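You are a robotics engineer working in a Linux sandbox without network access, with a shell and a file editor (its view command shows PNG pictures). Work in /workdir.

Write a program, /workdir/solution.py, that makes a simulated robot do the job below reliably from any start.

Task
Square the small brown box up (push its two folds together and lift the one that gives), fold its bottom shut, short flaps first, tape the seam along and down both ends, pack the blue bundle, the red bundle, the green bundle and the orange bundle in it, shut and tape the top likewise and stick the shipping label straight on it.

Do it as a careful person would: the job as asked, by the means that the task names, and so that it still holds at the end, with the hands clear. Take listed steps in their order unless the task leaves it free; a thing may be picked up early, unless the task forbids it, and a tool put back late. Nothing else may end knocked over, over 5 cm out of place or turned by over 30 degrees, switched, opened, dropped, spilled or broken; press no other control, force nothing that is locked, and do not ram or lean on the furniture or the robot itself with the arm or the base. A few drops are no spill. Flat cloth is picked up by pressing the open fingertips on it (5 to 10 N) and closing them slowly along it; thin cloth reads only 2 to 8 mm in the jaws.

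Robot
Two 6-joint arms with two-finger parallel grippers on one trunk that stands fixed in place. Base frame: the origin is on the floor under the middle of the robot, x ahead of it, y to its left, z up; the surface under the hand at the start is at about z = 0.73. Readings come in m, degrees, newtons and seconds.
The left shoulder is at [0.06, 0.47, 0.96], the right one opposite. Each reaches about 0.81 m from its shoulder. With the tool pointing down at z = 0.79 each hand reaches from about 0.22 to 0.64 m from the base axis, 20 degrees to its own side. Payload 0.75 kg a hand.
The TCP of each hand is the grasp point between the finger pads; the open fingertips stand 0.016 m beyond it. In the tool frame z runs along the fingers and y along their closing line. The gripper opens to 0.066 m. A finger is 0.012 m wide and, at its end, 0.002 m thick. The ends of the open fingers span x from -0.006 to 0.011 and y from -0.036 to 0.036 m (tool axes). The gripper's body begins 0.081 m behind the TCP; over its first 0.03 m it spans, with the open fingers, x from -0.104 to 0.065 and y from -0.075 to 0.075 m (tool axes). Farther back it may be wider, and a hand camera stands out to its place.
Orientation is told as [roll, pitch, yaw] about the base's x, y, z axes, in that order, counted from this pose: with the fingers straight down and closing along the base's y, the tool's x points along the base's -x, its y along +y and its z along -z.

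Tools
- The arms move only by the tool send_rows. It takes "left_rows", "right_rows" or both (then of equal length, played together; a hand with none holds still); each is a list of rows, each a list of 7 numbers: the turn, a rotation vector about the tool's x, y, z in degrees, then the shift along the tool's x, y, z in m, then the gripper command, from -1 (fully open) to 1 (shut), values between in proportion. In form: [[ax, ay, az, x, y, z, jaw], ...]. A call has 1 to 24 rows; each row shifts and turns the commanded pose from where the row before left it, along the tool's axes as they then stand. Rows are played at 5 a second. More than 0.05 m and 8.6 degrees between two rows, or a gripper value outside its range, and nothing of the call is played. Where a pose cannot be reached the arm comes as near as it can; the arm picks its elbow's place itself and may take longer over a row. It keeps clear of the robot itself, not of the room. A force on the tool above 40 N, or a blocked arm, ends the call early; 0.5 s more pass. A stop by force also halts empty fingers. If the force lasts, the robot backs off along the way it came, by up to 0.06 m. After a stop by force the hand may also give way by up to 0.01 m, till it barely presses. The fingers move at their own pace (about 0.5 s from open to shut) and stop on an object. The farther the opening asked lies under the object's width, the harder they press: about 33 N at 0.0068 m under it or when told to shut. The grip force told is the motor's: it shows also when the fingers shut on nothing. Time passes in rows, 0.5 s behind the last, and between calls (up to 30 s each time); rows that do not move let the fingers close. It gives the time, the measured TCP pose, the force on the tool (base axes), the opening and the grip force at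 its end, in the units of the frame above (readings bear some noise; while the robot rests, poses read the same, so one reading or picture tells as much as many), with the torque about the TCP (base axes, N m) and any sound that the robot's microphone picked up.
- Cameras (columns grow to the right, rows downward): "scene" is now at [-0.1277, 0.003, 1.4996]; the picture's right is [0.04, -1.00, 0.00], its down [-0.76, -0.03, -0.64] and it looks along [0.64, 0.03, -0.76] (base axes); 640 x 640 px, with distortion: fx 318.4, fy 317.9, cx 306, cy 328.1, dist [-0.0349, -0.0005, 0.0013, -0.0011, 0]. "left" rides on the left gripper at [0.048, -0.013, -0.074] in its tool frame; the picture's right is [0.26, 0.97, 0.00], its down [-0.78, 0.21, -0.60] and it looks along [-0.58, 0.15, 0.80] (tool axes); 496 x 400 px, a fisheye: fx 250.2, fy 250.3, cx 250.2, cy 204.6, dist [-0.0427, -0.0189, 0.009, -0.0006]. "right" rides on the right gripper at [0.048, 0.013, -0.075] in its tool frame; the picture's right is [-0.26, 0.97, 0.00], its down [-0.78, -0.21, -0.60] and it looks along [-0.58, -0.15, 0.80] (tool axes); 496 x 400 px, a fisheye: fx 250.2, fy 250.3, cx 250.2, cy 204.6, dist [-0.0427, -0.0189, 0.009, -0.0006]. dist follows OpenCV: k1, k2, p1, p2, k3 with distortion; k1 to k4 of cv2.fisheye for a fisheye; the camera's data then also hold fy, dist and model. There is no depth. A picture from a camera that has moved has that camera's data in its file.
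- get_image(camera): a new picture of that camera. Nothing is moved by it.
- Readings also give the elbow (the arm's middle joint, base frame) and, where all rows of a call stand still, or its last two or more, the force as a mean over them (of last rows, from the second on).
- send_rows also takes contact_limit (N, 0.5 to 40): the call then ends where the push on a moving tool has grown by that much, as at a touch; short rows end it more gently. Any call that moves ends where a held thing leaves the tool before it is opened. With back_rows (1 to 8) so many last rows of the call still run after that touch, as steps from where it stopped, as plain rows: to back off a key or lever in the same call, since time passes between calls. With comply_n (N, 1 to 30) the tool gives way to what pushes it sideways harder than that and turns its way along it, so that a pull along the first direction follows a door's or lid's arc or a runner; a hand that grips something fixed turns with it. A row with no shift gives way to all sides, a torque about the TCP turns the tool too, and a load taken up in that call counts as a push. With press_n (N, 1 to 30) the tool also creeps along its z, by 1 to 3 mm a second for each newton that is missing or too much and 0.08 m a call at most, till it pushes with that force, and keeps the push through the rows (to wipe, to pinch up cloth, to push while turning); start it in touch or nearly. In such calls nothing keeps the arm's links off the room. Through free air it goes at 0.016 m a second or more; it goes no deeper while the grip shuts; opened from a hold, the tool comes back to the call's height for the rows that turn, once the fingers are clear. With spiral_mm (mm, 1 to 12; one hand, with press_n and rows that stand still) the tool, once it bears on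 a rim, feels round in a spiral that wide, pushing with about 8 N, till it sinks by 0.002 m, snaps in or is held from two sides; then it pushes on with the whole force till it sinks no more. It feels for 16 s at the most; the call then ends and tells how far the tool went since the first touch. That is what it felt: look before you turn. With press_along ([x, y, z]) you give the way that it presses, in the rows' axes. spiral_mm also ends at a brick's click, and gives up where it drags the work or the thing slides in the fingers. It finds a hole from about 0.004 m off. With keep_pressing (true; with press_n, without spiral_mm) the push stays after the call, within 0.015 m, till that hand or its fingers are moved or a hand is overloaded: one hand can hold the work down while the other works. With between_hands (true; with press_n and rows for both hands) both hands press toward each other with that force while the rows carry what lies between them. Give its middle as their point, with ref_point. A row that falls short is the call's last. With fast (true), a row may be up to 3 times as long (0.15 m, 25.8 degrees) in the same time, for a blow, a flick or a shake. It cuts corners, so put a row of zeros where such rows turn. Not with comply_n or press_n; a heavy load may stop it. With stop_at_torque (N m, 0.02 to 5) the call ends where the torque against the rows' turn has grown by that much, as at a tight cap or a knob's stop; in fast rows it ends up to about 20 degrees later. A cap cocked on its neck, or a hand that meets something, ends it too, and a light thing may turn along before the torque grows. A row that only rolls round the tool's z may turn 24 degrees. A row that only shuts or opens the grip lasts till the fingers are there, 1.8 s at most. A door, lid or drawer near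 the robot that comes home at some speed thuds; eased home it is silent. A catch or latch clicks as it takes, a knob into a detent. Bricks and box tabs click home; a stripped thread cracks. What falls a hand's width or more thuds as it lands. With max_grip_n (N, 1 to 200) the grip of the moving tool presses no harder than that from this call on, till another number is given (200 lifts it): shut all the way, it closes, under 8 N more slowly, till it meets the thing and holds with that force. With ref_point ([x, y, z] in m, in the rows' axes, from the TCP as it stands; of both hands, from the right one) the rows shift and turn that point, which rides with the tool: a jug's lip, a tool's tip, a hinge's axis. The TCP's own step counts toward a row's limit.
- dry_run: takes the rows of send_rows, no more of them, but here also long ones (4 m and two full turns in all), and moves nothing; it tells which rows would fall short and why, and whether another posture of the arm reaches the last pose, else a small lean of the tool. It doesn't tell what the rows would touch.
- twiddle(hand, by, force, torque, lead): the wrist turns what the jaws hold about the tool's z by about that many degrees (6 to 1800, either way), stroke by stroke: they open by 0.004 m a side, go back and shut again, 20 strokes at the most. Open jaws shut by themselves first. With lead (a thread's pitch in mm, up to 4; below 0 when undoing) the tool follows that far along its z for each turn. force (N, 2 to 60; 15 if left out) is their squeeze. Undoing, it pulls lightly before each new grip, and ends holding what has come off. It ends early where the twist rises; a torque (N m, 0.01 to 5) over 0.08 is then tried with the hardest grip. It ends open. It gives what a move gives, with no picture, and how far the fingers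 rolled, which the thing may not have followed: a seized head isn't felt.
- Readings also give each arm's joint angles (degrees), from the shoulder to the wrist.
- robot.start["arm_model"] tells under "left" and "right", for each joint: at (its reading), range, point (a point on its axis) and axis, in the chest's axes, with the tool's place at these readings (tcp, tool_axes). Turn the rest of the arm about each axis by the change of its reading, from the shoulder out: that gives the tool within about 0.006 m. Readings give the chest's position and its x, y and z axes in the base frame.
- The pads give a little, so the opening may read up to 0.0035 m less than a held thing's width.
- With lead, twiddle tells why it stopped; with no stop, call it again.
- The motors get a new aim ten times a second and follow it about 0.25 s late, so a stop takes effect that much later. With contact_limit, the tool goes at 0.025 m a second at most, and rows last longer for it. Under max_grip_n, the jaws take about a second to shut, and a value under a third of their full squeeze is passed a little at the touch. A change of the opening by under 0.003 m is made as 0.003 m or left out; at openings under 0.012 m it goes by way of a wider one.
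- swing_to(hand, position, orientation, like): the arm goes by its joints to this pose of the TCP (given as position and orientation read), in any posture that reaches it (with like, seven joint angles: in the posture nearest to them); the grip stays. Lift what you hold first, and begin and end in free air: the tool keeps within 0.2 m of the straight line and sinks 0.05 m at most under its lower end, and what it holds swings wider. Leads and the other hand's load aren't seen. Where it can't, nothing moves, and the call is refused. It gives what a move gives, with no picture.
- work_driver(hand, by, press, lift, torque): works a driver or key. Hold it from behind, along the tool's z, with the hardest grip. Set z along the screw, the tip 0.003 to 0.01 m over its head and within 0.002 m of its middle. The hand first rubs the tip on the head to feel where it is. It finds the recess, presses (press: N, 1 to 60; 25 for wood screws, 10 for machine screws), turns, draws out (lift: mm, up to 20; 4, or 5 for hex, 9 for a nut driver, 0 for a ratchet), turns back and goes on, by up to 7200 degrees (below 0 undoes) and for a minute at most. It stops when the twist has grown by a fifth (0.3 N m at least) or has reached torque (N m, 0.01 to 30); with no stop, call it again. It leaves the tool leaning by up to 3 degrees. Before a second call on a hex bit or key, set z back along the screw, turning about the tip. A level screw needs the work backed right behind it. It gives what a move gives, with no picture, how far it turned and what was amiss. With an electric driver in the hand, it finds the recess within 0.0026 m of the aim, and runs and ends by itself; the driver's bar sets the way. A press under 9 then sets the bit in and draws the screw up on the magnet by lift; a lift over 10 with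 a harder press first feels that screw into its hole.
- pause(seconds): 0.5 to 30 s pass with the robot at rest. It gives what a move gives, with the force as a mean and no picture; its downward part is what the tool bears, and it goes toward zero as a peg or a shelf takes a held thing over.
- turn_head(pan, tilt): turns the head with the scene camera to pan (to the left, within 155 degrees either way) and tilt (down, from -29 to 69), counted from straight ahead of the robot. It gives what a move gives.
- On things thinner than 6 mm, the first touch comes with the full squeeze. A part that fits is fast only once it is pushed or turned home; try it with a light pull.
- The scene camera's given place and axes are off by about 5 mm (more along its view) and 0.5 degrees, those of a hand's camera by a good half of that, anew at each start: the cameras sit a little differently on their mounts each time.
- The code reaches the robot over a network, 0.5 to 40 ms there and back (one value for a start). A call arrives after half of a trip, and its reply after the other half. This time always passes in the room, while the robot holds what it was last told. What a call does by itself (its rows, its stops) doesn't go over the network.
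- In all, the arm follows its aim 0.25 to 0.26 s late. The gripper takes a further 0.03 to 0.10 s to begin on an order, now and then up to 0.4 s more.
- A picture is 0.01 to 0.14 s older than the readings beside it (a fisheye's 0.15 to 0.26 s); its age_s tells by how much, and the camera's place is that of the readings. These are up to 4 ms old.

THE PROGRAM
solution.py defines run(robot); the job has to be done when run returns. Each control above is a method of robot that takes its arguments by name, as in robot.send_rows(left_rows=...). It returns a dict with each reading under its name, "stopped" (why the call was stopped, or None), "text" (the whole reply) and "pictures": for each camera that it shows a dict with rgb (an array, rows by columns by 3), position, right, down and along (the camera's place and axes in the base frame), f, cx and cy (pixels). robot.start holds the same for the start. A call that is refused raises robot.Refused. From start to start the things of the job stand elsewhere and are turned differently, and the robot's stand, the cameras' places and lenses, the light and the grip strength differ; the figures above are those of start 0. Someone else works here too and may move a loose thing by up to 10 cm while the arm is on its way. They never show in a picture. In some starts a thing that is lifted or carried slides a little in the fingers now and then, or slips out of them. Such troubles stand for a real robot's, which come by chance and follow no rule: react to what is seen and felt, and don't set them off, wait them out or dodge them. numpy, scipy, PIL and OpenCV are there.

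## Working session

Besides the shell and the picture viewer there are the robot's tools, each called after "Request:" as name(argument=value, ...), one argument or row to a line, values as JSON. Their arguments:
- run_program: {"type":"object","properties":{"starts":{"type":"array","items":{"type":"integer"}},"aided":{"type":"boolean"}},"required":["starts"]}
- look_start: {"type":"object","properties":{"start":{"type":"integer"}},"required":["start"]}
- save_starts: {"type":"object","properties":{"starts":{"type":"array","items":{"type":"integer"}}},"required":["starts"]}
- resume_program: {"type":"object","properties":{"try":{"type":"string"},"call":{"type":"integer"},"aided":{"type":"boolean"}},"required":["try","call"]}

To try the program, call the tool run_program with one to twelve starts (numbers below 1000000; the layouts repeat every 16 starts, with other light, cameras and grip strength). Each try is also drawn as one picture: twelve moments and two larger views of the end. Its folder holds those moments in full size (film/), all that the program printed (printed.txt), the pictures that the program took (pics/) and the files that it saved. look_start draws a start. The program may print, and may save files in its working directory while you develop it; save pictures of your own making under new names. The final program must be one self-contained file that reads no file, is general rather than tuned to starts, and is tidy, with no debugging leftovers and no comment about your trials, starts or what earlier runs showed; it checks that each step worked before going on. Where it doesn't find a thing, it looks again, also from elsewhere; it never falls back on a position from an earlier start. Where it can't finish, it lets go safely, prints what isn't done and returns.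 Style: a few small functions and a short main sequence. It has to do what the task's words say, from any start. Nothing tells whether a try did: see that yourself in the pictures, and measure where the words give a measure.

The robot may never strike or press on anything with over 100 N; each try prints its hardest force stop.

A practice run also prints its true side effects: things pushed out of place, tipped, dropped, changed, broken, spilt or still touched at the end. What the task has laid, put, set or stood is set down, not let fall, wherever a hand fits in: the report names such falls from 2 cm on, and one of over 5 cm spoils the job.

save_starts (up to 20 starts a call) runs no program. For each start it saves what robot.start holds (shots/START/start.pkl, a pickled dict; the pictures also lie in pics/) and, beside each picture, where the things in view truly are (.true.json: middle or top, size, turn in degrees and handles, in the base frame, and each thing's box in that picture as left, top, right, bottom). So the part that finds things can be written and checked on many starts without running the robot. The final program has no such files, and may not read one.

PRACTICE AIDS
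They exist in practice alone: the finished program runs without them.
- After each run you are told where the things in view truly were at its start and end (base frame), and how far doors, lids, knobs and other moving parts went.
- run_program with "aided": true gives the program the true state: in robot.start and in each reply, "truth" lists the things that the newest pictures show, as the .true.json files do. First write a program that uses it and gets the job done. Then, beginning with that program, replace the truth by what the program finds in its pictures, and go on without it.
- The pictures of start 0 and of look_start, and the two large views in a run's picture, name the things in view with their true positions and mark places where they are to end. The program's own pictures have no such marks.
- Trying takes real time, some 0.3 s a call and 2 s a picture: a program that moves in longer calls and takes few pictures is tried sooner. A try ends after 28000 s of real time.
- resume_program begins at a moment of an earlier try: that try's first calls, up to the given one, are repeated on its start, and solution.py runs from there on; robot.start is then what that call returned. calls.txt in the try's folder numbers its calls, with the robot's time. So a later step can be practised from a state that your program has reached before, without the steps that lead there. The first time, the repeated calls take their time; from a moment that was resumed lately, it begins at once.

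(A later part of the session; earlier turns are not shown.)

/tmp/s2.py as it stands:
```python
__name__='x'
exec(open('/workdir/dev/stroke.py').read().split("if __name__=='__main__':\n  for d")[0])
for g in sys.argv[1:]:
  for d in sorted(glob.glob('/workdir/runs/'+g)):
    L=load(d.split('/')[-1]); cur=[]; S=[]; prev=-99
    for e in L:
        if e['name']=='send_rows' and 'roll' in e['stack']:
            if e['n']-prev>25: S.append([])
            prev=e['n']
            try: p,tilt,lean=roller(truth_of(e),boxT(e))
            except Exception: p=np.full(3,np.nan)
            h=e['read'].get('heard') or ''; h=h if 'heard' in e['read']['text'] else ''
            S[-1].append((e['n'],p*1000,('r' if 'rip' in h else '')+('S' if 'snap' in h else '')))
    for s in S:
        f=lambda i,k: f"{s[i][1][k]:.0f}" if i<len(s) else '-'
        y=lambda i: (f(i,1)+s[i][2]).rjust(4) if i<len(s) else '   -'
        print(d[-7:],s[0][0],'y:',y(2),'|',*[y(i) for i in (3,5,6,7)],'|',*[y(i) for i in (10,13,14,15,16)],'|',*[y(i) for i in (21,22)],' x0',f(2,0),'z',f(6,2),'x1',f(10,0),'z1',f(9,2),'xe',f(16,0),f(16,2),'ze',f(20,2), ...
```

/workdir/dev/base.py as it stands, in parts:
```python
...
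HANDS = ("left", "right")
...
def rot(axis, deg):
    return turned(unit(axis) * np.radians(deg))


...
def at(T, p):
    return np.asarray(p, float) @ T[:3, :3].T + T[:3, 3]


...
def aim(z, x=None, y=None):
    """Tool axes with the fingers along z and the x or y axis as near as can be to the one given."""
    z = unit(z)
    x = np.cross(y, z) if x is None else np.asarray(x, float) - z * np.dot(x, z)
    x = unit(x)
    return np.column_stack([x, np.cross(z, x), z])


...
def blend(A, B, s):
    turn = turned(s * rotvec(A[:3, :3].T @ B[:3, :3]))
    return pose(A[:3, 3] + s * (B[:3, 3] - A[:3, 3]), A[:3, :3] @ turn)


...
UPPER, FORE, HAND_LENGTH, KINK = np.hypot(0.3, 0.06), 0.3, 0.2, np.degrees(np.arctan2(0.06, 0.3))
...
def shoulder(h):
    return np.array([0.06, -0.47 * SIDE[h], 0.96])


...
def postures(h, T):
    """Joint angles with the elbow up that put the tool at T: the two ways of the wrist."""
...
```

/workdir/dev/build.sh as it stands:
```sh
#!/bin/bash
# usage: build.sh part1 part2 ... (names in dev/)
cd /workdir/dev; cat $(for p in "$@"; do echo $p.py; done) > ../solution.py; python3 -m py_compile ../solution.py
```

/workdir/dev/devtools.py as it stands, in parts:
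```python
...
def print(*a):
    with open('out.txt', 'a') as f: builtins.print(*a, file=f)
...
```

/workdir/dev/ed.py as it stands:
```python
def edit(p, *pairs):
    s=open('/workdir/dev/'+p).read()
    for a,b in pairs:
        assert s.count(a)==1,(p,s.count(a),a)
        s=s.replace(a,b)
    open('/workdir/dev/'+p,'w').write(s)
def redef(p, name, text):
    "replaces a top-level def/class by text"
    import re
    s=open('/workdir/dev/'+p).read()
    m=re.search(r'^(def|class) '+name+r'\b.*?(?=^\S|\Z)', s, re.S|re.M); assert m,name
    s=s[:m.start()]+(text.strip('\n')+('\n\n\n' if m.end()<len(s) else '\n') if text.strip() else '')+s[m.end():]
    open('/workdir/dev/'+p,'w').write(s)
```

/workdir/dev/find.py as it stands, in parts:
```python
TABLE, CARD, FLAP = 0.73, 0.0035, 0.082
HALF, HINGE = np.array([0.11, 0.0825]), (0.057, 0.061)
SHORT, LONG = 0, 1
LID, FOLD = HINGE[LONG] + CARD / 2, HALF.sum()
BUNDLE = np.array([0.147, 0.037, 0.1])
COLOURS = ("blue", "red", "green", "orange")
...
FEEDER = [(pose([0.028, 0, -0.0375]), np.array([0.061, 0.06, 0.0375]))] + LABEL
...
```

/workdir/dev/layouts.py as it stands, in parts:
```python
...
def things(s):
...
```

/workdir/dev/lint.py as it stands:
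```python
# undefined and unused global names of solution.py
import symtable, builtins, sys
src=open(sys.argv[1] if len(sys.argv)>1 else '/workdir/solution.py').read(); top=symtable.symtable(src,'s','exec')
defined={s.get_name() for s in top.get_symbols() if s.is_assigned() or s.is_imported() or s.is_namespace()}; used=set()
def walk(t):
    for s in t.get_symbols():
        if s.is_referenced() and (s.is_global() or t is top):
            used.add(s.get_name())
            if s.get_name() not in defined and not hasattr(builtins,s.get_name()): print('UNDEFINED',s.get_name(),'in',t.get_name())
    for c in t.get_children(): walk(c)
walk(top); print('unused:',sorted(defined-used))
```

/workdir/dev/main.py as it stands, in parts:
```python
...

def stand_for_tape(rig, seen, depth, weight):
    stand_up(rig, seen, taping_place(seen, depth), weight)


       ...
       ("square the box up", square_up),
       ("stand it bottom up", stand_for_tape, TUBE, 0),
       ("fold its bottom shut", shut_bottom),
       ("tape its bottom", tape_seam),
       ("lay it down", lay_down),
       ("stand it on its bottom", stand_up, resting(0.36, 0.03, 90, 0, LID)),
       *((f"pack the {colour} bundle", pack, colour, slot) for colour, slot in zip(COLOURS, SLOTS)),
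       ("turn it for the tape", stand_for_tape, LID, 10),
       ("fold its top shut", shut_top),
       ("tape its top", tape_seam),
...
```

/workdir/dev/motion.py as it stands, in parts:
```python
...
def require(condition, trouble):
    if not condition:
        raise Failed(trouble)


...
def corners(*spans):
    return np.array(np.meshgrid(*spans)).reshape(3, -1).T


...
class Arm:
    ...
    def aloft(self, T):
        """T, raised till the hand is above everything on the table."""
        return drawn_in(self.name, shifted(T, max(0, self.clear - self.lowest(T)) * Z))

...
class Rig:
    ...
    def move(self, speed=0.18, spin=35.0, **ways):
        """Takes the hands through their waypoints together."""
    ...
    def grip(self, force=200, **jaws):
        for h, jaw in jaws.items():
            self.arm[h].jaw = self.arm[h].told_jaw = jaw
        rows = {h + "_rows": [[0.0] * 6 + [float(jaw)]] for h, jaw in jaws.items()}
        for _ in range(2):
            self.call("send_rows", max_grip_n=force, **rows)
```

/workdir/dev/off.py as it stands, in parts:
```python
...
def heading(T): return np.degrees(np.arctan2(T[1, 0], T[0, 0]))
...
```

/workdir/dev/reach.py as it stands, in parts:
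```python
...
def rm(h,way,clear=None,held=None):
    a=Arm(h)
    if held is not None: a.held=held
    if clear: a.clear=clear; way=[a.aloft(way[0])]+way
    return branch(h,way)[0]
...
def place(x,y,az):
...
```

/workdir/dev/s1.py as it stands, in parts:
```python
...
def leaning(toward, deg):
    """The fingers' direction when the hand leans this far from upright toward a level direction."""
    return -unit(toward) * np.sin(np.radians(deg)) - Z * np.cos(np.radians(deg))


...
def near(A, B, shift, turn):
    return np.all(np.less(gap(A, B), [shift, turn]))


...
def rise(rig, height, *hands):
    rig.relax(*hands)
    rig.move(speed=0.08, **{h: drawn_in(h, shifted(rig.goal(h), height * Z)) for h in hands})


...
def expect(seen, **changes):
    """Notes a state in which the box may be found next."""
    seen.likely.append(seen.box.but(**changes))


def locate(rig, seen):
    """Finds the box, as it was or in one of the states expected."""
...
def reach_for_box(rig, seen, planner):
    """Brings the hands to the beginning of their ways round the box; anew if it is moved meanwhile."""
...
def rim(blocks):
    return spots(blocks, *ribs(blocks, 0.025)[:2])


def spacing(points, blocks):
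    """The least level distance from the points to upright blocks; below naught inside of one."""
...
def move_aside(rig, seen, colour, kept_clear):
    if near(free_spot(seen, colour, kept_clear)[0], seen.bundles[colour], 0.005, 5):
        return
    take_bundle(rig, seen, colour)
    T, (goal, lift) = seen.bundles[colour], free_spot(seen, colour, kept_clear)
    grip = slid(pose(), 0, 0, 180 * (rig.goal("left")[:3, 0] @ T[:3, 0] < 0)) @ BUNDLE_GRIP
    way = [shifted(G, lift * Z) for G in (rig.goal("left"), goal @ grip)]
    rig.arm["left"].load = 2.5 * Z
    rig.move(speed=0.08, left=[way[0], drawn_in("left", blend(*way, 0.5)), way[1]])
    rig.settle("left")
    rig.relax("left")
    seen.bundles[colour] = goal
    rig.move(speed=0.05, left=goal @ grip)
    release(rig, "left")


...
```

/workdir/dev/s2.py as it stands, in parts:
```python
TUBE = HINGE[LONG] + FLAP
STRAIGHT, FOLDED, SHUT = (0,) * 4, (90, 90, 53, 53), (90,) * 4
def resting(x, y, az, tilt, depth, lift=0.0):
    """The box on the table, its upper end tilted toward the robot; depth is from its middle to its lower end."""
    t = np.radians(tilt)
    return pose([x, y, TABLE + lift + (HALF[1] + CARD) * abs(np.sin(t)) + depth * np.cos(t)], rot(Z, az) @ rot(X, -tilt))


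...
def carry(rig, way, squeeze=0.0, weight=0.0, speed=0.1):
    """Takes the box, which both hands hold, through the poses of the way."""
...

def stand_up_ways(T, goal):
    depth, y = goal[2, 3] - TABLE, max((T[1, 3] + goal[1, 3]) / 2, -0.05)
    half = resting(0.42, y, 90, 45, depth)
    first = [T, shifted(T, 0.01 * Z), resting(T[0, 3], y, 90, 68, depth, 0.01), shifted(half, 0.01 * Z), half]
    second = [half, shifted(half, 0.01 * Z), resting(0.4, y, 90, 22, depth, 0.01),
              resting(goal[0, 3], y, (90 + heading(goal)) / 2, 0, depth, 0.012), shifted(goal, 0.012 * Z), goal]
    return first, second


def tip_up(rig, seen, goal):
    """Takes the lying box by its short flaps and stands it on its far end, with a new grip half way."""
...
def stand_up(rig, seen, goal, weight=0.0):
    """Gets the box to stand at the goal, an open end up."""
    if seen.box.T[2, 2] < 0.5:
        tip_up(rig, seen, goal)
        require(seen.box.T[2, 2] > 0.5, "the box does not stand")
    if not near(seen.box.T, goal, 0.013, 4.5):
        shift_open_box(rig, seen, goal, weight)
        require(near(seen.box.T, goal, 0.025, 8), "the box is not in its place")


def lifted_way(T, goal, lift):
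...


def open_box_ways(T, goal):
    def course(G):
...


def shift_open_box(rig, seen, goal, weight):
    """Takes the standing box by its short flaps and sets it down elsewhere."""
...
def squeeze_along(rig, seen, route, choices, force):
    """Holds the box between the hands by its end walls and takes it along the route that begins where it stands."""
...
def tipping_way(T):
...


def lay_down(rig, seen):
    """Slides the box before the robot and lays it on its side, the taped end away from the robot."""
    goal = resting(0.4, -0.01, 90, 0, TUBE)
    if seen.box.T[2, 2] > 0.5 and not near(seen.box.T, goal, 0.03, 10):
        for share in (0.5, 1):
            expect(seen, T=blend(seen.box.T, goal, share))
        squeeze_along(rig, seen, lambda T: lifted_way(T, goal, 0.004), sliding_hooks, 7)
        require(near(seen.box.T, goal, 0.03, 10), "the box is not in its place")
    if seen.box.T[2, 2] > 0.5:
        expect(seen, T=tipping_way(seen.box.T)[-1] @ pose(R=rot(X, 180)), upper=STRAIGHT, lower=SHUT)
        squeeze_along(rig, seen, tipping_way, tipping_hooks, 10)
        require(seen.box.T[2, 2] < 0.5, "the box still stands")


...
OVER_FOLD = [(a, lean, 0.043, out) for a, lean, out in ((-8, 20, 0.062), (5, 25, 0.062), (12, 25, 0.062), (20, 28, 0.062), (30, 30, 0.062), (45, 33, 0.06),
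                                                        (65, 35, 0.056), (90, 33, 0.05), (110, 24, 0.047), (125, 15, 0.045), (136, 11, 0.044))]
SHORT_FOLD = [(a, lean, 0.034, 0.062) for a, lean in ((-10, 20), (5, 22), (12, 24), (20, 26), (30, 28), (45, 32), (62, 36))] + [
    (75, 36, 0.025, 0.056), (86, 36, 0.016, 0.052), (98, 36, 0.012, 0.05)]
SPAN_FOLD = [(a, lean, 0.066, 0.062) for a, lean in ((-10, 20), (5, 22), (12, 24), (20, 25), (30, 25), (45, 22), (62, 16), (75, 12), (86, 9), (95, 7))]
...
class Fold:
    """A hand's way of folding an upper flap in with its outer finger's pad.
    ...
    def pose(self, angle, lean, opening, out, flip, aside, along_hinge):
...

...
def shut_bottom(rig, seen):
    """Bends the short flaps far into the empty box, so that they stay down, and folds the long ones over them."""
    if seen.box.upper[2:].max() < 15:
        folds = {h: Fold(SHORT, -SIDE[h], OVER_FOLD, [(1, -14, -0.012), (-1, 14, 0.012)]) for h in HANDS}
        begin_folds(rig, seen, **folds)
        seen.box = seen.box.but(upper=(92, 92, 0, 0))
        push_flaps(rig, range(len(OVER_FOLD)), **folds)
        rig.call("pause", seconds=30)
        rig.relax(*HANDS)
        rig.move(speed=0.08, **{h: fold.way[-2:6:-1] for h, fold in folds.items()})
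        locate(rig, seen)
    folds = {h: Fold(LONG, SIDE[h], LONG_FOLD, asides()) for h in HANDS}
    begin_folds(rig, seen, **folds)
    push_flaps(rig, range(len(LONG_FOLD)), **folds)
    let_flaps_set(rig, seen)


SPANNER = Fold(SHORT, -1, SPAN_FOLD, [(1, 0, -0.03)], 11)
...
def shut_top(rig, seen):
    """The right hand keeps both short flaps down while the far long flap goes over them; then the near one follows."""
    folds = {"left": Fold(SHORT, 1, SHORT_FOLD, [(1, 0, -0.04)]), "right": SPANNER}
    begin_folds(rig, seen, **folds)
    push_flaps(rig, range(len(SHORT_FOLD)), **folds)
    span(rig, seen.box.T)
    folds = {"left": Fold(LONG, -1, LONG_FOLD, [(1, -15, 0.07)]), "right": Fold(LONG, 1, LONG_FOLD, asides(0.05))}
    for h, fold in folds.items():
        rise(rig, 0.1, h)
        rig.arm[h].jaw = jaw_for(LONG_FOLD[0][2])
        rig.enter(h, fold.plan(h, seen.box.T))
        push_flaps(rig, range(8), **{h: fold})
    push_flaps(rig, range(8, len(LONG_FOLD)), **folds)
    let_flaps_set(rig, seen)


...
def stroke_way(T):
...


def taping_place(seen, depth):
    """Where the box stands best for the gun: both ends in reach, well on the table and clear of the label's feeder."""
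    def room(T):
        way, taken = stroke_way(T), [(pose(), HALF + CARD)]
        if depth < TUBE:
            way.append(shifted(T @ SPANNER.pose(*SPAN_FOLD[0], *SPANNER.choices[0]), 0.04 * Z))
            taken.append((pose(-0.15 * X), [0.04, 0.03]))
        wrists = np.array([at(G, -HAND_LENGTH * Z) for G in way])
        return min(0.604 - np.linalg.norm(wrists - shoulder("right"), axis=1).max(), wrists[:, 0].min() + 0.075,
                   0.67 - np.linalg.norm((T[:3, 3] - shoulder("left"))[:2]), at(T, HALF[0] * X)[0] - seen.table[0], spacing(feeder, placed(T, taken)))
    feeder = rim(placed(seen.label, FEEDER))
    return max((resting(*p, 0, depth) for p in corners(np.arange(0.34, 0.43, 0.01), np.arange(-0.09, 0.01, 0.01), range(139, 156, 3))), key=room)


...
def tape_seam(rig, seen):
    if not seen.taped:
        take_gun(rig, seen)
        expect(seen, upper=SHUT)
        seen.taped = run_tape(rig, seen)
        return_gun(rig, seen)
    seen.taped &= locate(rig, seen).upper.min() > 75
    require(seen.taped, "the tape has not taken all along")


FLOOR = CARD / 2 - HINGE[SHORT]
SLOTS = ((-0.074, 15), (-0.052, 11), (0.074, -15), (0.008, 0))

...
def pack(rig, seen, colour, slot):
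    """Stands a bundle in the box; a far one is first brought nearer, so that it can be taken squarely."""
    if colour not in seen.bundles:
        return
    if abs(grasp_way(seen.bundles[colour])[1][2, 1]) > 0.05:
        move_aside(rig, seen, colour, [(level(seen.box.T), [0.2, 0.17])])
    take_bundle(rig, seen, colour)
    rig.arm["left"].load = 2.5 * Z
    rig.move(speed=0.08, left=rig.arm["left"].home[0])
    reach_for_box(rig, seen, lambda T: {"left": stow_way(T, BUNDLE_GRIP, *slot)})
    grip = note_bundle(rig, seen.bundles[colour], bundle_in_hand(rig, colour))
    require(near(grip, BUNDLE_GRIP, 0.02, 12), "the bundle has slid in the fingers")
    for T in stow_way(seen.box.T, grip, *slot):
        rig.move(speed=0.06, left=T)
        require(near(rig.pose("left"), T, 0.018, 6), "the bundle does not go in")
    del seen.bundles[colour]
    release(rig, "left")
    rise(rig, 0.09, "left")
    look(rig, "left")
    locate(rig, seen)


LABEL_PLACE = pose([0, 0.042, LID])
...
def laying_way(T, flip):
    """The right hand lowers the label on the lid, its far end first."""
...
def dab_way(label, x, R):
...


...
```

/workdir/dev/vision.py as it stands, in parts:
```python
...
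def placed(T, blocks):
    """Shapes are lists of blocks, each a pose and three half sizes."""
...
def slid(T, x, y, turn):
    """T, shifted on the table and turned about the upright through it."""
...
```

```bash
cd /workdir; cat > /tmp/e.py <<'E'
exec(open('/workdir/dev/ed.py').read())
redef('s2.py','taping_place','''def taping_room(seen, T):
    """How far the box may be off this place and still have both ends in reach, stand on the table and be clear of the label's feeder."""
    way, taken = stroke_way(T), [(pose(), HALF + CARD)]
    if T[2, 3] < TABLE + 0.1:
        way.append(T @ SPANNER.pose(*SPAN_FOLD[0], *SPANNER.choices[0]))
        taken.append((pose(-0.15 * X), [0.04, 0.03]))
    else:
        way.append(T @ Fold(SHORT, -1, OVER_FOLD, []).pose(*OVER_FOLD[0], *OVER_CHOICES[1]))
    wrists = np.array([at(G, -HAND_LENGTH * Z) for G in way])
    return min(0.602 - np.linalg.norm(wrists - shoulder("right"), axis=1).max(), wrists[:, 0].min() + 0.075,
               0.67 - np.linalg.norm((T[:3, 3] - shoulder("left"))[:2]), at(T, HALF[0] * X)[0] - seen.table[0] + 0.01,
               spacing(rim(placed(seen.label, FEEDER)), placed(T, taken)))


def taping_place(seen, depth):
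    places = corners(np.arange(0.34, 0.43, 0.01), np.arange(-0.1, 0.01, 0.01), range(139, 156, 3))
    return max((resting(*p, 0, depth) for p in places), key=lambda T: taping_room(seen, T))
''')
edit('s2.py',('''SHORT_FOLD = [''','''OVER_CHOICES = [(1, -14, -0.012), (-1, 14, 0.012)]
SHORT_FOLD = ['''),('OVER_FOLD, [(1, -14, -0.012), (-1, 14, 0.012)])','OVER_FOLD, OVER_CHOICES)'))
E
python3 /tmp/e.py; cat > /tmp/r5.py <<'E'
__name__='x'
exec(open('/workdir/dev/layouts.py').read().split("if __name__")[0])
exec(open('/workdir/dev/reach.py').read())
rng=np.random.default_rng(0)
for s in (0,3,5,6,10,11,12):
    l=things(s)['shipping label']; seen=SimpleNamespace(label=pose(l['centre'],rot(Z,l['yaw']+90)),table=(.29 if s in (10,12) else .24,.6))
    for depth,keys in ((TUBE,'bs bl bg ba sl'),(LID,'ts tl tg ta lb')):
        t=time.time(); P=taping_place(seen,depth); t=time.time()-t; bad=[]; ok=0; N=0
        for k in range(400):
            Q=slid(P,*rng.normal(0,[.006,.006,2.5])); N+=1; ok+=taping_room(seen,Q)>0
        for k in range(300):
            Q=slid(P,*rng.normal(0,[.015,.015,6]))
            if 0<taping_room(seen,Q)<.002:
                o=place(*Q[:2,3],heading(Q)); f=[(k,round(o[k])) for k in keys.split() if o[k]<0]
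                if f: bad.append((Q[:2,3].round(3).tolist(),round(heading(Q)),f))
        print(s,P[:2,3],round(heading(P)),round(taping_room(seen,P),4),round(t,1),ok/N,bad,flush=True)
E
time python3 /tmp/r5.py
```

```text
0 [ 0.38 -0.09] 148 0.0237 0.7 1.0 []
0 [ 0.39 -0.07] 145 0.0351 0.7 0.9725 [([0.406, -0.103], 149, [('lb', -1)]), ([0.405, -0.103], 156, [('lb', -99)])]
3 [ 0.39 -0.07] 148 0.015 0.7 0.8925 []
3 [ 0.39 -0.05] 148 0.0243 0.7 0.9875 []
5 [ 0.37 -0.09] 145 0.0212 0.7 0.9775 []
5 [ 0.39 -0.05] 148 0.0243 0.7 0.9775 []
6 [ 0.38 -0.09] 148 0.0237 0.7 0.9925 []
6 [ 0.39 -0.07] 148 0.0337 0.7 1.0 []
10 [ 0.39 -0.09] 145 0.0199 0.7 0.975 []
10 [ 0.4  -0.07] 145 0.0299 0.7 0.98 []
11 [ 0.38 -0.08] 148 0.0237 0.7 0.99 []
11 [ 0.37 -0.03] 151 0.0074 0.7 0.735 []
12 [ 0.39 -0.09] 145 0.0199 0.7 0.9725 []
12 [ 0.4  -0.07] 145 0.0299 0.7 0.9875 [([0.396, -0.108], 151, [('lb', -99)])]
real	1m16.521s
user	1m16.680s
sys	0m0.020s
```

```bash
cd /workdir; cat > /tmp/e.py <<'E'
exec(open('/workdir/dev/ed.py').read())
redef('s2.py','stand_up','')
redef('s2.py','shift_open_box','''def shift_open_box(rig, seen, goal):
    """Takes the standing box by its short flaps and sets it down elsewhere."""
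    rig.grip(left=-1, right=-1)
    ways = reach_for_box(rig, seen, lambda T: open_box_ways(T, goal))
    rig.move(speed=0.06, **{h: way[1] for h, way in ways.items()})
    rig.grip(left=1, right=1)
    carry(rig, lifted_way(seen.box.T, goal, 0.008), weight=BUNDLE_WEIGHT * (len(COLOURS) - len(seen.bundles)), speed=0.08)
    rig.grip(left=0, right=0)
    rise(rig, 0.045, *HANDS)
    locate(rig, seen)
''')
redef('s2.py','lay_down','''def upright(box):
    return box.T[2, 2] > 0.5


def stand(rig, seen, goal, will_do):
    """Gets the box to stand at the goal, or at a place that will do, in the way that its state allows."""
    for _ in range(3):
        if not upright(seen.box):
            tip_up(rig, seen, goal)
        elif not will_do(seen.box.T):
            for share in (0.5, 1):
                expect(seen, T=blend(seen.box.T, goal, share))
            if seen.box.upper.max() < 20:
                shift_open_box(rig, seen, goal)
            else:
                squeeze_along(rig, seen, lambda T: lifted_way(T, goal, 0.004), sliding_hooks, 7 if seen.bundles else 10)
    require(upright(seen.box) and (will_do(seen.box.T) or near(seen.box.T, goal, 0.025, 8)), "the box does not stand in its place")


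def lay_down(rig, seen):
    """Slides the box before the robot and lays it on its side, the taped end away from the robot."""
    goal = resting(0.4, -0.01, 90, 0, TUBE)
    if upright(seen.box):
        stand(rig, seen, goal, lambda T: near(T, goal, 0.03, 10))
        expect(seen, T=tipping_way(seen.box.T)[-1] @ pose(R=rot(X, 180)), upper=STRAIGHT, lower=SHUT)
        squeeze_along(rig, seen, tipping_way, tipping_hooks, 10)
        require(not upright(seen.box), "the box still stands")
''')
redef('s2.py','taping_place','''def stand_for_tape(rig, seen):
    depth = LID if seen.box.lower.min() > 45 else TUBE
    places = (resting(*p, 0, depth) for p in corners(np.arange(0.34, 0.43, 0.01), np.arange(-0.1, 0.01, 0.01), range(139, 156, 3)))
    if not upright(seen.box) or taping_room(seen, seen.box.T) < 0:
        stand(rig, seen, max(places, key=lambda T: taping_room(seen, T)), lambda T: taping_room(seen, T) > 0)
''')
edit('s2.py',('''    if T[2, 3] < TABLE + 0.1:
        way.append(T @ SPANNER.pose(*SPAN_FOLD[0], *SPANNER.choices[0]))
''','''    if T[2, 3] < TABLE + 0.1:
        way.append(T @ SPANNER.pose(*SPAN_FOLD[0], *SPANNER.choices[0]))
'''),
('''    if seen.box.upper[2:].max() < 15:
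        folds''','''    stand_for_tape(rig, seen)
    if seen.box.upper[2:].max() < 15:
        folds'''),
('''    folds = {"left": Fold(SHORT, 1, SHORT_FOLD''','''    stand_for_tape(rig, seen)
    folds = {"left": Fold(SHORT, 1, SHORT_FOLD'''),
('''    if not seen.taped:
        take_gun''','''    if not seen.taped:
        stand_for_tape(rig, seen)
        take_gun'''),
('''    if colour not in seen.bundles:
        return
''','''    if colour not in seen.bundles:
        return
    stand(rig, seen, PACKING_PLACE, lambda T: near(T, PACKING_PLACE, 0.02, 6))
'''),
('''SLOTS = (''','''PACKING_PLACE = resting(0.36, 0.03, 90, 0, LID)
SLOTS = ('''),
('''    rig.arm["left"].load = 2.5 * Z
''','''    rig.arm["left"].load = BUNDLE_WEIGHT * Z
'''))
edit('s1.py',('''    rig.arm["left"].load = 2.5 * Z
''','''    rig.arm["left"].load = BUNDLE_WEIGHT * Z
'''))
edit('find.py',('BUNDLE = np.array([0.147, 0.037, 0.1])','BUNDLE, BUNDLE_WEIGHT = np.array([0.147, 0.037, 0.1]), 2.5'))
redef('main.py','stand_for_tape','')
edit('main.py',('''       ("stand it bottom up", stand_for_tape, TUBE, 0),
''',''),('''       ("stand it on its bottom", stand_up, resting(0.36, 0.03, 90, 0, LID)),
''',''),('''       ("turn it for the tape", stand_for_tape, LID, 10),
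''',''))
E
python3 /tmp/e.py; cat > /tmp/b.py <<'E'
__name__='x'
exec(open('/workdir/dev/reach.py').read())
for p in ((.405,-.103,156),(.396,-.108,151),(.39,-.09,150),(.39,-.07,145)):
  T=resting(*p,0,LID); a=Arm('right'); a.held=corners(0, (-0.04, 0.04), 0.12)
  for f in (1,-1):
    w=laying_way(T,f); print(p,f,rm('right',w,.965), [[q.round().astype(int).tolist() for q in postures('right',G)] for G in (a.aloft(w[0]),w[-1])])
  print(rm('left',dab_way(T@LABEL_PLACE,.03,aim(leaning(X,25),x=X)),.965))
E
python3 /tmp/b.py; grep -n "locate(rig, seen)$" dev/s2.py | head -3; sed -n '/^def tip_up/,/^def lifted/p' dev/s2.py | tail -8
```

```text
(0.405, -0.103, 156) 1 1.262006005269967 [[[26, 48, 33, 58, 129, -14], [26, 48, 33, -122, -129, 166]], [[24, 64, 38, 46, 118, -35], [24, 64, 38, -134, -118, 145]]]
(0.405, -0.103, 156) -1 1.9497049257838484 [[[25, 48, 33, 58, 129, 166], [25, 48, 33, -122, -129, -14]], [[23, 62, 41, 46, 117, 143], [23, 62, 41, -134, -117, -37]]]
-99.0
(0.396, -0.108, 151) 1 9.163652905629547 [[[25, 42, 44, 56, 123, -17], [25, 42, 44, -124, -123, 163]], [[23, 55, 55, 46, 109, -39], [23, 55, 55, -134, -109, 141]]]
(0.396, -0.108, 151) -1 9.547244039239857 [[[24, 41, 47, 55, 122, 162], [24, 41, 47, -125, -122, -18]], [[22, 54, 57, 45, 109, 140], [22, 54, 57, -135, -109, -40]]]
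-99.0
(0.39, -0.09, 150) 1 11.503898078379336 [[[27, 42, 45, 57, 120, -15], [27, 42, 45, -123, -120, 165]], [[24, 55, 56, 47, 107, -38], [24, 55, 56, -133, -107, 142]]]
(0.39, -0.09, 150) -1 11.901252870747768 [[[26, 40, 48, 56, 120, 163], [26, 40, 48, -124, -120, -17]], [[24, 54, 58, 47, 106, 141], [24, 54, 58, -133, -106, -39]]]
13.120204726580802
(0.39, -0.07, 145) 1 17.50168928915845 [[[28, 40, 49, 57, 114, -13], [28, 40, 49, -123, -114, 167]], [[25, 52, 61, 50, 101, -36], [25, 52, 61, -130, -101, 144]]]
(0.39, -0.07, 145) -1 17.8920706186489 [[[28, 38, 52, 57, 114, 165], [28, 38, 52, -123, -114, -15]], [[25, 51, 63, 50, 101, 143], [25, 51, 63, -130, -101, -37]]]
21.510986162036566
62:    locate(rig, seen)
84:    locate(rig, seen)
112:    locate(rig, seen)
        rig.grip(**{h: 1})
    carry(rig, second)
    rig.grip(left=0, right=0)
    rise(rig, 0.045, *HANDS)
    locate(rig, seen)


def lifted_way(T, goal, lift):
```

```bash
cd /workdir; cat > /tmp/e.py <<'E'
exec(open('/workdir/dev/ed.py').read())
redef('s2.py','taping_room','''def taping_room(seen, T):
    """How far the box may be off this place and still have both ends in reach, stand on the table and be clear of the label's feeder."""
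    way, taken, far = stroke_way(T), [(pose(), HALF + CARD)], np.linalg.norm((T[:3, 3] - shoulder("left"))[:2])
    if T[2, 3] < TABLE + 0.1:
        way.append(T @ SPANNER.pose(*SPAN_FOLD[0], *SPANNER.choices[0]))
        taken.append((pose(-0.15 * X), [0.04, 0.03]))
        far += 0.01
    else:
        way.append(T @ Fold(SHORT, -1, OVER_FOLD, []).pose(*OVER_FOLD[0], *OVER_CHOICES[1]))
    wrists = np.array([at(G, -HAND_LENGTH * Z) for G in way])
    return min(0.602 - np.linalg.norm(wrists - shoulder("right"), axis=1).max(), wrists[:, 0].min() + 0.075, 0.67 - far,
               at(T, HALF[0] * X)[0] - seen.table[0] + 0.01, spacing(rim(placed(seen.label, FEEDER)), placed(T, taken)))
''')
E
python3 /tmp/e.py; dev/build.sh base motion vision find s1 s2 main devtools t3; python3 dev/lint.py
```

```text
unused: ['resume', 'run', 'time']
```

Request:
run_program(
  starts=[51,61,48,49,50,52,53,54,55,56,57,60],
  aided=true,
)

```text
start 51: the program ran to its end; ended at 1203 s after 986 calls; force stops 0; side effects: none; picture: runs/086_start51/film.png
truly, at the start (base frame, m): blue bundle middle [0.28, 0.12, 0.78], turned 89.0 degrees; small brown box inside top [0.391, 0.072, 0.816], turned -90.0 degrees; red bundle middle [0.352, 0.299, 0.78], turned -39.0 degrees; green bundle middle [0.505, 0.282, 0.78], turned -95.0 degrees; orange bundle middle [0.636, 0.353, 0.78], turned -141.0 degrees; shipping label middle [0.391, -0.267, 0.805], turned -105.0 degrees; small brown box back bottom flap middle [0.343, -0.092, 0.741], turned to 0.0 degrees (shut 90.0, open 0.0); small brown box back wall middle [0.446, -0.092, 0.741], turned to 178.0 degrees (shut 90.0, open 0.0); small brown box front bottom flap middle [0.343, 0.072, 0.732], turned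 to 0.0 degrees (shut 90.0, open 0.0); small brown box left bottom flap middle [0.347, 0.1, 0.739], turned to 0.0 degrees (shut 90.0, open 0.0); label feeder middle [0.416, -0.274, 0.767], turned -105.0 degrees; small brown box left wall middle [0.446, 0.1, 0.739], turned to 2.0 degrees (shut 90.0, open 0.0); small brown box back top flap middle [0.549, -0.092, 0.741], turned to 0.0 degrees (shut 90.0, open 0.0); small brown box front top flap middle [0.549, 0.072, 0.732], turned to 0.0 degrees (shut 90.0, open 0.0); small brown box left top flap middle [0.545, 0.1, 0.739], turned to 0.0 degrees (shut 90.0, open 0.0); leaflet middle [0.711, 0.011, 0.863], turned -88.0 degrees
truly, at the end (base frame, m): small brown box middle [0.434, 0.021, 0.792], turned -31.0 degrees; shipping label middle [0.363, -0.088, 0.855], turned 60.0 degrees; label feeder middle [0.416, -0.273, 0.767], turned -104.0 degrees; red tape gun middle [0.538, -0.438, 0.759], turned -3.0 degrees; small brown box back top flap middle [0.373, -0.09, 0.853], turned to 90.2 degrees (shut 90.0, open 0.0); small brown box back wall middle [0.351, -0.126, 0.792], turned to 92.0 degrees (shut 90.0, open 0.0); small brown box right top flap middle [0.452, -0.09, 0.849], turned to 89.9 degrees (shut 90.0, open 0.0)
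truly, parts that move: small brown box back bottom flap turns from 90 (shut) to 0 (open) degrees: 0 at the start, 0 to 90.3 on the way, 90 at the end; small brown box back wall turns from 90 (shut) to 0 (open) degrees: 178 at the start, 45 to 178 on the way, 92 at the end; small brown box front bottom flap turns from 90 (shut) to 0 (open) degrees: 0 at the start, 0 to 90.3 on the way, 90 at the end; small brown box left bottom flap turns from 90 (shut) to 0 (open) degrees: 0 at the start, -1.3 to 144.3 on the way, 89.7 at the end; small brown box left wall turns from 90 (shut) to 0 (open) degrees: 2 at the start, 2 to 135 on the way, 88 at the end; small brown box back top flap turns from 90 (shut) to 0 (open) degrees: 0 at the start, -1 to 90.3 on the way, 90.2 at the end; small brown box front top flap turns from 90 (shut) to 0 (open) degrees: 0 at the start, -0.7 to 90.3 on the way, 90.2 at the end; small brown box left top flap turns from 90 (shut) to 0 (open) degrees: 0 at the start, -0.5 to 99.8 on the way, 89.9 at the end

start 61: the program ran to its end; ended at 1180 s after 949 calls; force stops 0; side effects: none; picture: runs/086_start61/film.png
truly, at the start (base frame, m): small brown box middle [0.421, 0.039, 0.732], turned -93.0 degrees; blue bundle middle [0.3, 0.257, 0.78], turned 78.0 degrees; small brown box inside top [0.367, 0.042, 0.816], turned -93.0 degrees; red bundle middle [0.426, 0.379, 0.78], turned 131.0 degrees; green bundle middle [0.549, 0.225, 0.78], turned -98.0 degrees; orange bundle middle [0.698, 0.304, 0.78], turned -91.0 degrees; shipping label middle [0.49, -0.317, 0.805], turned -101.0 degrees; small brown box back bottom flap middle [0.309, -0.12, 0.741], turned to 0.0 degrees (shut 90.0, open 0.0); small brown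 box front bottom flap middle [0.319, 0.045, 0.732], turned to 0.0 degrees (shut 90.0, open 0.0); small brown box left bottom flap middle [0.325, 0.072, 0.739], turned to 0.0 degrees (shut 90.0, open 0.0); small brown box back wall middle [0.412, -0.126, 0.741], turned to 178.0 degrees (shut 90.0, open 0.0); small brown box left wall middle [0.423, 0.067, 0.739], turned to 2.0 degrees (shut 90.0, open 0.0); small brown box back top flap middle [0.514, -0.132, 0.741], turned to 0.0 degrees (shut 90.0, open 0.0); small brown box left top flap middle [0.522, 0.061, 0.739], turned to 0.0 degrees (shut 90.0, open 0.0); small brown box front top flap middle [0.524, 0.033, 0.732], turned to 0.0 degrees (shut 90.0, open 0.0)
truly, at the end (base frame, m): small brown box middle [0.425, -0.001, 0.792], turned -35.0 degrees; shipping label middle [0.358, -0.112, 0.855], turned 56.0 degrees; red tape gun middle [0.503, -0.524, 0.759], turned 9.0 degrees; label feeder middle [0.516, -0.322, 0.767], turned -101.0 degrees; small brown box back top flap middle [0.358, -0.109, 0.853], turned to 90.2 degrees (shut 90.0, open 0.0); small brown box right top flap middle [0.436, -0.113, 0.849], turned to 89.9 degrees (shut 90.0, open 0.0); small brown box back wall middle [0.334, -0.143, 0.792], turned to 92.1 degrees (shut 90.0, open 0.0); small brown box right wall middle [0.472, -0.136, 0.792], turned to 87.9 degrees (shut 90.0, open 0.0)
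truly, parts that move: small brown box back bottom flap turns from 90 (shut) to 0 (open) degrees: 0 at the start, 0 to 90.3 on the way, 90 at the end; small brown box front bottom flap turns from 90 (shut) to 0 (open) degrees: 0 at the start, 0 to 90.3 on the way, 90 at the end; small brown box left bottom flap turns from 90 (shut) to 0 (open) degrees: 0 at the start, -1 to 143.3 on the way, 89.7 at the end; small brown box back wall turns from 90 (shut) to 0 (open) degrees: 178 at the start, 45 to 178 on the way, 92.1 at the end; small brown box left wall turns from 90 (shut) to 0 (open) degrees: 2 at the start, 2 to 135 on the way, 87.9 at the end; small brown box back top flap turns from 90 (shut) to 0 (open) degrees: 0 at the start, -0.3 to 90.3 on the way, 90.2 at the end; small brown box left top flap turns from 90 (shut) to 0 (open) degrees: 0 at the start, -1.1 to 99.5 on the way, 89.9 at the end; small brown box front top flap turns from 90 (shut) to 0 (open) degrees: 0 at the start, -2 to 90.3 on the way, 90.2 at the end

start 48: the program ran to its end; ended at 1310 s after 1094 calls; force stops 0; side effects: none; picture: runs/086_start48/film.png
truly, at the start (base frame, m): small brown box middle [0.374, -0.004, 0.732], turned -67.0 degrees; blue bundle middle [0.308, 0.216, 0.78], turned -81.0 degrees; small brown box inside top [0.324, -0.025, 0.816], turned -67.0 degrees; red bundle middle [0.46, 0.269, 0.78], turned 17.0 degrees; green bundle middle [0.622, 0.327, 0.78], turned 106.0 degrees; orange bundle middle [0.476, 0.171, 0.78], turned -3.0 degrees; shipping label middle [0.463, -0.37, 0.805], turned -90.0 degrees; small brown box back bottom flap middle [0.345, -0.196, 0.741], turned to 0.0 degrees (shut 90.0, open 0.0); small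 brown box front bottom flap middle [0.28, -0.044, 0.732], turned to 0.0 degrees (shut 90.0, open 0.0); small brown box left bottom flap middle [0.273, -0.017, 0.739], turned to 0.0 degrees (shut 90.0, open 0.0); small brown box back wall middle [0.439, -0.155, 0.741], turned to 178.0 degrees (shut 90.0, open 0.0); small brown box left wall middle [0.364, 0.022, 0.739], turned to 2.0 degrees (shut 90.0, open 0.0); small brown box left top flap middle [0.454, 0.06, 0.739], turned to 0.0 degrees (shut 90.0, open 0.0); small brown box back top flap middle [0.534, -0.115, 0.741], turned to 0.0 degrees (shut 90.0, open 0.0); small brown box front top flap middle [0.469, 0.037, 0.732], turned to 0.0 degrees (shut 90.0, open 0.0); label feeder middle [0.489, -0.37, 0.767], turned -90.0 degrees
truly, at the end (base frame, m): small brown box middle [0.436, 0.006, 0.792], turned -32.0 degrees; shipping label middle [0.377, -0.095, 0.855], turned 59.0 degrees; label feeder middle [0.489, -0.37, 0.767], turned -90.0 degrees; red tape gun middle [0.477, -0.595, 0.759], turned 17.0 degrees; small brown box back top flap middle [0.374, -0.105, 0.853], turned to 90.2 degrees (shut 90.0, open 0.0); small brown box back wall middle [0.352, -0.14, 0.792], turned to 91.7 degrees (shut 90.0, open 0.0); small brown box right top flap middle [0.453, -0.105, 0.849], turned to 89.9 degrees (shut 90.0, open 0.0)
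truly, parts that move: small brown box back bottom flap turns from 90 (shut) to 0 (open) degrees: 0 at the start, 0 to 90.3 on the way, 90 at the end; small brown box front bottom flap turns from 90 (shut) to 0 (open) degrees: 0 at the start, 0 to 90.3 on the way, 90 at the end; small brown box left bottom flap turns from 90 (shut) to 0 (open) degrees: 0 at the start, -0.4 to 143.7 on the way, 89.7 at the end; small brown box back wall turns from 90 (shut) to 0 (open) degrees: 178 at the start, 45 to 178 on the way, 91.7 at the end; small brown box left wall turns from 90 (shut) to 0 (open) degrees: 2 at the start, 2 to 135 on the way, 88.3 at the end; small brown box left top flap turns from 90 (shut) to 0 (open) degrees: 0 at the start, -0.8 to 100.1 on the way, 89.9 at the end; small brown box back top flap turns from 90 (shut) to 0 (open) degrees: 0 at the start, -2.5 to 90.3 on the way, 90.2 at the end; small brown box front top flap turns from 90 (shut) to 0 (open) degrees: 0 at the start, -0.8 to 90.3 on the way, 90.2 at the end

start 49: the program ran to its end; ended at 1130 s after 947 calls; force stops 0; side effects: none; picture: runs/086_start49/film.png
truly, at the start (base frame, m): small brown box middle [0.446, 0.022, 0.732], turned -90.0 degrees; blue bundle middle [0.309, 0.308, 0.78], turned 121.0 degrees; small brown box inside top [0.391, 0.022, 0.816], turned -90.0 degrees; red bundle middle [0.416, 0.26, 0.78], turned -91.0 degrees; green bundle middle [0.501, 0.26, 0.78], turned -89.0 degrees; orange bundle middle [0.61, 0.306, 0.78], turned 31.0 degrees; shipping label middle [0.521, -0.34, 0.805], turned -90.0 degrees; small brown box back bottom flap middle [0.343, -0.142, 0.741], turned to 0.0 degrees (shut 90.0, open 0.0); small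 brown box back wall middle [0.446, -0.142, 0.741], turned to 178.0 degrees (shut 90.0, open 0.0); small brown box front bottom flap middle [0.343, 0.022, 0.732], turned to 0.0 degrees (shut 90.0, open 0.0); small brown box left bottom flap middle [0.347, 0.05, 0.739], turned to 0.0 degrees (shut 90.0, open 0.0); small brown box left wall middle [0.446, 0.05, 0.739], turned to 2.0 degrees (shut 90.0, open 0.0); small brown box back top flap middle [0.549, -0.142, 0.741], turned to 0.0 degrees (shut 90.0, open 0.0); small brown box front top flap middle [0.549, 0.022, 0.732], turned to 0.0 degrees (shut 90.0, open 0.0); small brown box left top flap middle [0.545, 0.05, 0.739], turned to 0.0 degrees (shut 90.0, open 0.0); label feeder middle [0.547, -0.34, 0.767], turned -90.0 degrees
truly, at the end (base frame, m): small brown box middle [0.426, 0.003, 0.792], turned -33.0 degrees; shipping label middle [0.372, -0.105, 0.855], turned 57.0 degrees; red tape gun middle [0.465, -0.497, 0.759], turned 4.0 degrees; label feeder middle [0.547, -0.34, 0.767], turned -90.0 degrees; small brown box back top flap middle [0.361, -0.106, 0.853], turned to 90.2 degrees (shut 90.0, open 0.0); small brown box back wall middle [0.338, -0.141, 0.792], turned to 91.9 degrees (shut 90.0, open 0.0); small brown box right top flap middle [0.44, -0.109, 0.849], turned to 89.9 degrees (shut 90.0, open 0.0); small brown box right wall middle [0.476, -0.131, 0.792], turned to 88.1 degrees (shut 90.0, open 0.0)
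truly, parts that move: small brown box back bottom flap turns from 90 (shut) to 0 (open) degrees: 0 at the start, -2.4 to 90.3 on the way, 90 at the end; small brown box back wall turns from 90 (shut) to 0 (open) degrees: 178 at the start, 45 to 178 on the way, 91.9 at the end; small brown box front bottom flap turns from 90 (shut) to 0 (open) degrees: 0 at the start, -1.8 to 90.3 on the way, 90 at the end; small brown box left bottom flap turns from 90 (shut) to 0 (open) degrees: 0 at the start, 0 to 144.3 on the way, 89.7 at the end; small brown box left wall turns from 90 (shut) to 0 (open) degrees: 2 at the start, 2 to 135 on the way, 88.1 at the end; small brown box back top flap turns from 90 (shut) to 0 (open) degrees: 0 at the start, -1.3 to 90.3 on the way, 90.2 at the end; small brown box front top flap turns from 90 (shut) to 0 (open) degrees: 0 at the start, -0.8 to 90.3 on the way, 90.2 at the end; small brown box left top flap turns from 90 (shut) to 0 (open) degrees: 0 at the start, -0.5 to 100.9 on the way, 89.9 at the end

start 50: the program ran to its end; ended at 1418 s after 1157 calls; force stops 4, the hardest at 40 N; side effects: none; picture: runs/086_start50/film.png
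truly, at the start (base frame, m): small brown box middle [0.446, 0.023, 0.732], turned -90.0 degrees; blue bundle middle [0.331, 0.26, 0.78], turned -88.0 degrees; small brown box inside top [0.391, 0.023, 0.816], turned -90.0 degrees; red bundle middle [0.433, 0.305, 0.78], turned 116.0 degrees; green bundle middle [0.531, 0.269, 0.78], turned -101.0 degrees; orange bundle middle [0.657, 0.312, 0.78], turned -161.0 degrees; shipping label middle [0.521, -0.34, 0.805], turned -90.0 degrees; small brown box front bottom flap middle [0.343, 0.023, 0.732], turned to 0.0 degrees (shut 90.0, open 0.0); small brown box back bottom flap middle [0.343, -0.142, 0.741], turned to 0.0 degrees (shut 90.0, open 0.0); small brown box left bottom flap middle [0.347, 0.05, 0.739], turned to 0.0 degrees (shut 90.0, open 0.0); small brown box back wall middle [0.446, -0.142, 0.741], turned to 178.0 degrees (shut 90.0, open 0.0); small brown box left wall middle [0.446, 0.05, 0.739], turned to 2.0 degrees (shut 90.0, open 0.0); small brown box left top flap middle [0.545, 0.05, 0.739], turned to 0.0 degrees (shut 90.0, open 0.0); small brown box front top flap middle [0.549, 0.023, 0.732], turned to 0.0 degrees (shut 90.0, open 0.0); small brown box back top flap middle [0.549, -0.142, 0.741], turned to 0.0 degrees (shut 90.0, open 0.0); leaflet middle [0.735, -0.06, 0.863], turned -90.0 degrees
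truly, at the end (base frame, m): small brown box middle [0.427, 0.005, 0.792], turned -31.0 degrees; shipping label middle [0.371, -0.107, 0.855], turned 58.0 degrees; red tape gun middle [0.47, -0.498, 0.759], turned 5.0 degrees; label feeder middle [0.547, -0.34, 0.767], turned -90.0 degrees; small brown box back top flap middle [0.366, -0.107, 0.853], turned to 90.2 degrees (shut 90.0, open 0.0); small brown box back wall middle [0.344, -0.142, 0.792], turned to 92.1 degrees (shut 90.0, open 0.0); small brown box right top flap middle [0.444, -0.107, 0.849], turned to 89.9 degrees (shut 90.0, open 0.0); small brown box right wall middle [0.481, -0.127, 0.792], turned to 87.9 degrees (shut 90.0, open 0.0)
truly, parts that move: small brown box front bottom flap turns from 90 (shut) to 0 (open) degrees: 0 at the start, 0 to 90.3 on the way, 90 at the end; small brown box back bottom flap turns from 90 (shut) to 0 (open) degrees: 0 at the start, 0 to 90.3 on the way, 90 at the end; small brown box left bottom flap turns from 90 (shut) to 0 (open) degrees: 0 at the start, -1.2 to 144.2 on the way, 89.7 at the end; small brown box back wall turns from 90 (shut) to 0 (open) degrees: 178 at the start, 45 to 178 on the way, 92.1 at the end; small brown box left wall turns from 90 (shut) to 0 (open) degrees: 2 at the start, 2 to 135 on the way, 87.9 at the end; small brown box left top flap turns from 90 (shut) to 0 (open) degrees: 0 at the start, -1.1 to 100.1 on the way, 89.9 at the end; small brown box front top flap turns from 90 (shut) to 0 (open) degrees: 0 at the start, -1.3 to 90.3 on the way, 90.1 at the end; small brown box back top flap turns from 90 (shut) to 0 (open) degrees: 0 at the start, -0.1 to 90.3 on the way, 90.2 at the end

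start 52: the program ran to its end; ended at 1142 s after 961 calls; force stops 0; side effects: none; picture: runs/086_start52/film.png
truly, at the start (base frame, m): small brown box middle [0.422, 0.032, 0.732], turned -90.0 degrees; blue bundle middle [0.298, 0.221, 0.78], turned -96.0 degrees; small brown box inside top [0.368, 0.032, 0.816], turned -90.0 degrees; red bundle middle [0.424, 0.239, 0.78], turned 94.0 degrees; green bundle middle [0.554, 0.274, 0.78], turned 75.0 degrees; orange bundle middle [0.662, 0.271, 0.78], turned 96.0 degrees; shipping label middle [0.48, -0.323, 0.805], turned -99.0 degrees; small brown box back bottom flap middle [0.319, -0.133, 0.741], turned to 0.0 degrees (shut 90.0, open 0.0); small brown box back wall middle [0.422, -0.133, 0.741], turned to 178.0 degrees (shut 90.0, open 0.0); small brown box front bottom flap middle [0.32, 0.032, 0.732], turned to 0.0 degrees (shut 90.0, open 0.0); small brown box left bottom flap middle [0.324, 0.06, 0.739], turned to 0.0 degrees (shut 90.0, open 0.0); small brown box left wall middle [0.422, 0.06, 0.739], turned to 2.0 degrees (shut 90.0, open 0.0); small brown box back top flap middle [0.525, -0.133, 0.741], turned to 0.0 degrees (shut 90.0, open 0.0); small brown box front top flap middle [0.525, 0.032, 0.732], turned to 0.0 degrees (shut 90.0, open 0.0); small brown box left top flap middle [0.521, 0.059, 0.739], turned to 0.0 degrees (shut 90.0, open 0.0); label feeder middle [0.506, -0.328, 0.767], turned -99.0 degrees
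truly, at the end (base frame, m): small brown box middle [0.433, -0.004, 0.792], turned -35.0 degrees; shipping label middle [0.365, -0.108, 0.855], turned 56.0 degrees; red tape gun middle [0.443, -0.52, 0.759], turned 9.0 degrees; label feeder middle [0.506, -0.328, 0.767], turned -99.0 degrees; small brown box back top flap middle [0.366, -0.111, 0.853], turned to 90.2 degrees (shut 90.0, open 0.0); small brown box back wall middle [0.342, -0.146, 0.792], turned to 92.0 degrees (shut 90.0, open 0.0); small brown box right top flap middle [0.444, -0.116, 0.849], turned to 89.9 degrees (shut 90.0, open 0.0); small brown box right wall middle [0.479, -0.138, 0.792], turned to 88.0 degrees (shut 90.0, open 0.0)
truly, parts that move: small brown box back bottom flap turns from 90 (shut) to 0 (open) degrees: 0 at the start, 0 to 90.3 on the way, 90 at the end; small brown box back wall turns from 90 (shut) to 0 (open) degrees: 178 at the start, 45 to 178 on the way, 92 at the end; small brown box front bottom flap turns from 90 (shut) to 0 (open) degrees: 0 at the start, 0 to 90.3 on the way, 90 at the end; small brown box left bottom flap turns from 90 (shut) to 0 (open) degrees: 0 at the start, -2.6 to 143.4 on the way, 89.7 at the end; small brown box left wall turns from 90 (shut) to 0 (open) degrees: 2 at the start, 2 to 135 on the way, 88 at the end; small brown box back top flap turns from 90 (shut) to 0 (open) degrees: 0 at the start, -0.3 to 90.3 on the way, 90.2 at the end; small brown box front top flap turns from 90 (shut) to 0 (open) degrees: 0 at the start, 0 to 90.3 on the way, 90.2 at the end; small brown box left top flap turns from 90 (shut) to 0 (open) degrees: 0 at the start, -1.5 to 99.8 on the way, 89.9 at the end

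start 53: the program ran to its end; ended at 1192 s after 997 calls; force stops 0; side effects: none; picture: runs/086_start53/film.png
truly, at the start (base frame, m): blue bundle middle [0.3, 0.284, 0.78], turned -77.0 degrees; small brown box inside top [0.391, 0.072, 0.816], turned -90.0 degrees; red bundle middle [0.401, 0.361, 0.78], turned 96.0 degrees; green bundle middle [0.498, 0.233, 0.78], turned -14.0 degrees; orange bundle middle [0.663, 0.321, 0.78], turned 45.0 degrees; shipping label middle [0.49, -0.265, 0.805], turned -93.0 degrees; small brown box back bottom flap middle [0.343, -0.092, 0.741], turned to 0.0 degrees (shut 90.0, open 0.0); small brown box back wall middle [0.446, -0.092, 0.741], turned to 178.0 degrees (shut 90.0, open 0.0); small brown box front bottom flap middle [0.343, 0.072, 0.732], turned to 0.0 degrees (shut 90.0, open 0.0); small brown box left bottom flap middle [0.347, 0.1, 0.739], turned to 0.0 degrees (shut 90.0, open 0.0); small brown box left wall middle [0.446, 0.1, 0.739], turned to 2.0 degrees (shut 90.0, open 0.0); small brown box back top flap middle [0.549, -0.092, 0.741], turned to 0.0 degrees (shut 90.0, open 0.0); small brown box front top flap middle [0.549, 0.072, 0.732], turned to 0.0 degrees (shut 90.0, open 0.0); small brown box left top flap middle [0.545, 0.1, 0.739], turned to 0.0 degrees (shut 90.0, open 0.0); label feeder middle [0.516, -0.267, 0.767], turned -93.0 degrees; leaflet middle [0.715, -0.048, 0.863], turned -94.0 degrees
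truly, at the end (base frame, m): small brown box middle [0.436, 0.025, 0.792], turned -30.0 degrees; shipping label middle [0.381, -0.087, 0.855], turned 59.0 degrees; red tape gun middle [0.489, -0.482, 0.759], turned 21.0 degrees; label feeder middle [0.516, -0.267, 0.767], turned -93.0 degrees; small brown box back top flap middle [0.377, -0.087, 0.853], turned to 90.2 degrees (shut 90.0, open 0.0); small brown box back wall middle [0.356, -0.123, 0.792], turned to 92.0 degrees (shut 90.0, open 0.0); small brown box right top flap middle [0.456, -0.085, 0.849], turned to 89.9 degrees (shut 90.0, open 0.0)
truly, parts that move: small brown box back bottom flap turns from 90 (shut) to 0 (open) degrees: 0 at the start, 0 to 90.3 on the way, 90 at the end; small brown box back wall turns from 90 (shut) to 0 (open) degrees: 178 at the start, 45 to 178 on the way, 92 at the end; small brown box front bottom flap turns from 90 (shut) to 0 (open) degrees: 0 at the start, 0 to 90.3 on the way, 90 at the end; small brown box left bottom flap turns from 90 (shut) to 0 (open) degrees: 0 at the start, -1.3 to 143.2 on the way, 89.7 at the end; small brown box left wall turns from 90 (shut) to 0 (open) degrees: 2 at the start, 2 to 135 on the way, 88 at the end; small brown box back top flap turns from 90 (shut) to 0 (open) degrees: 0 at the start, 0 to 90.3 on the way, 90.2 at the end; small brown box front top flap turns from 90 (shut) to 0 (open) degrees: 0 at the start, 0 to 90.3 on the way, 90.1 at the end; small brown box left top flap turns from 90 (shut) to 0 (open) degrees: 0 at the start, -0.9 to 99.9 on the way, 89.9 at the end

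start 54: the program ran to its end; ended at 1319 s after 1076 calls; force stops 4, the hardest at 40 N; side effects: none; picture: runs/086_start54/film.png
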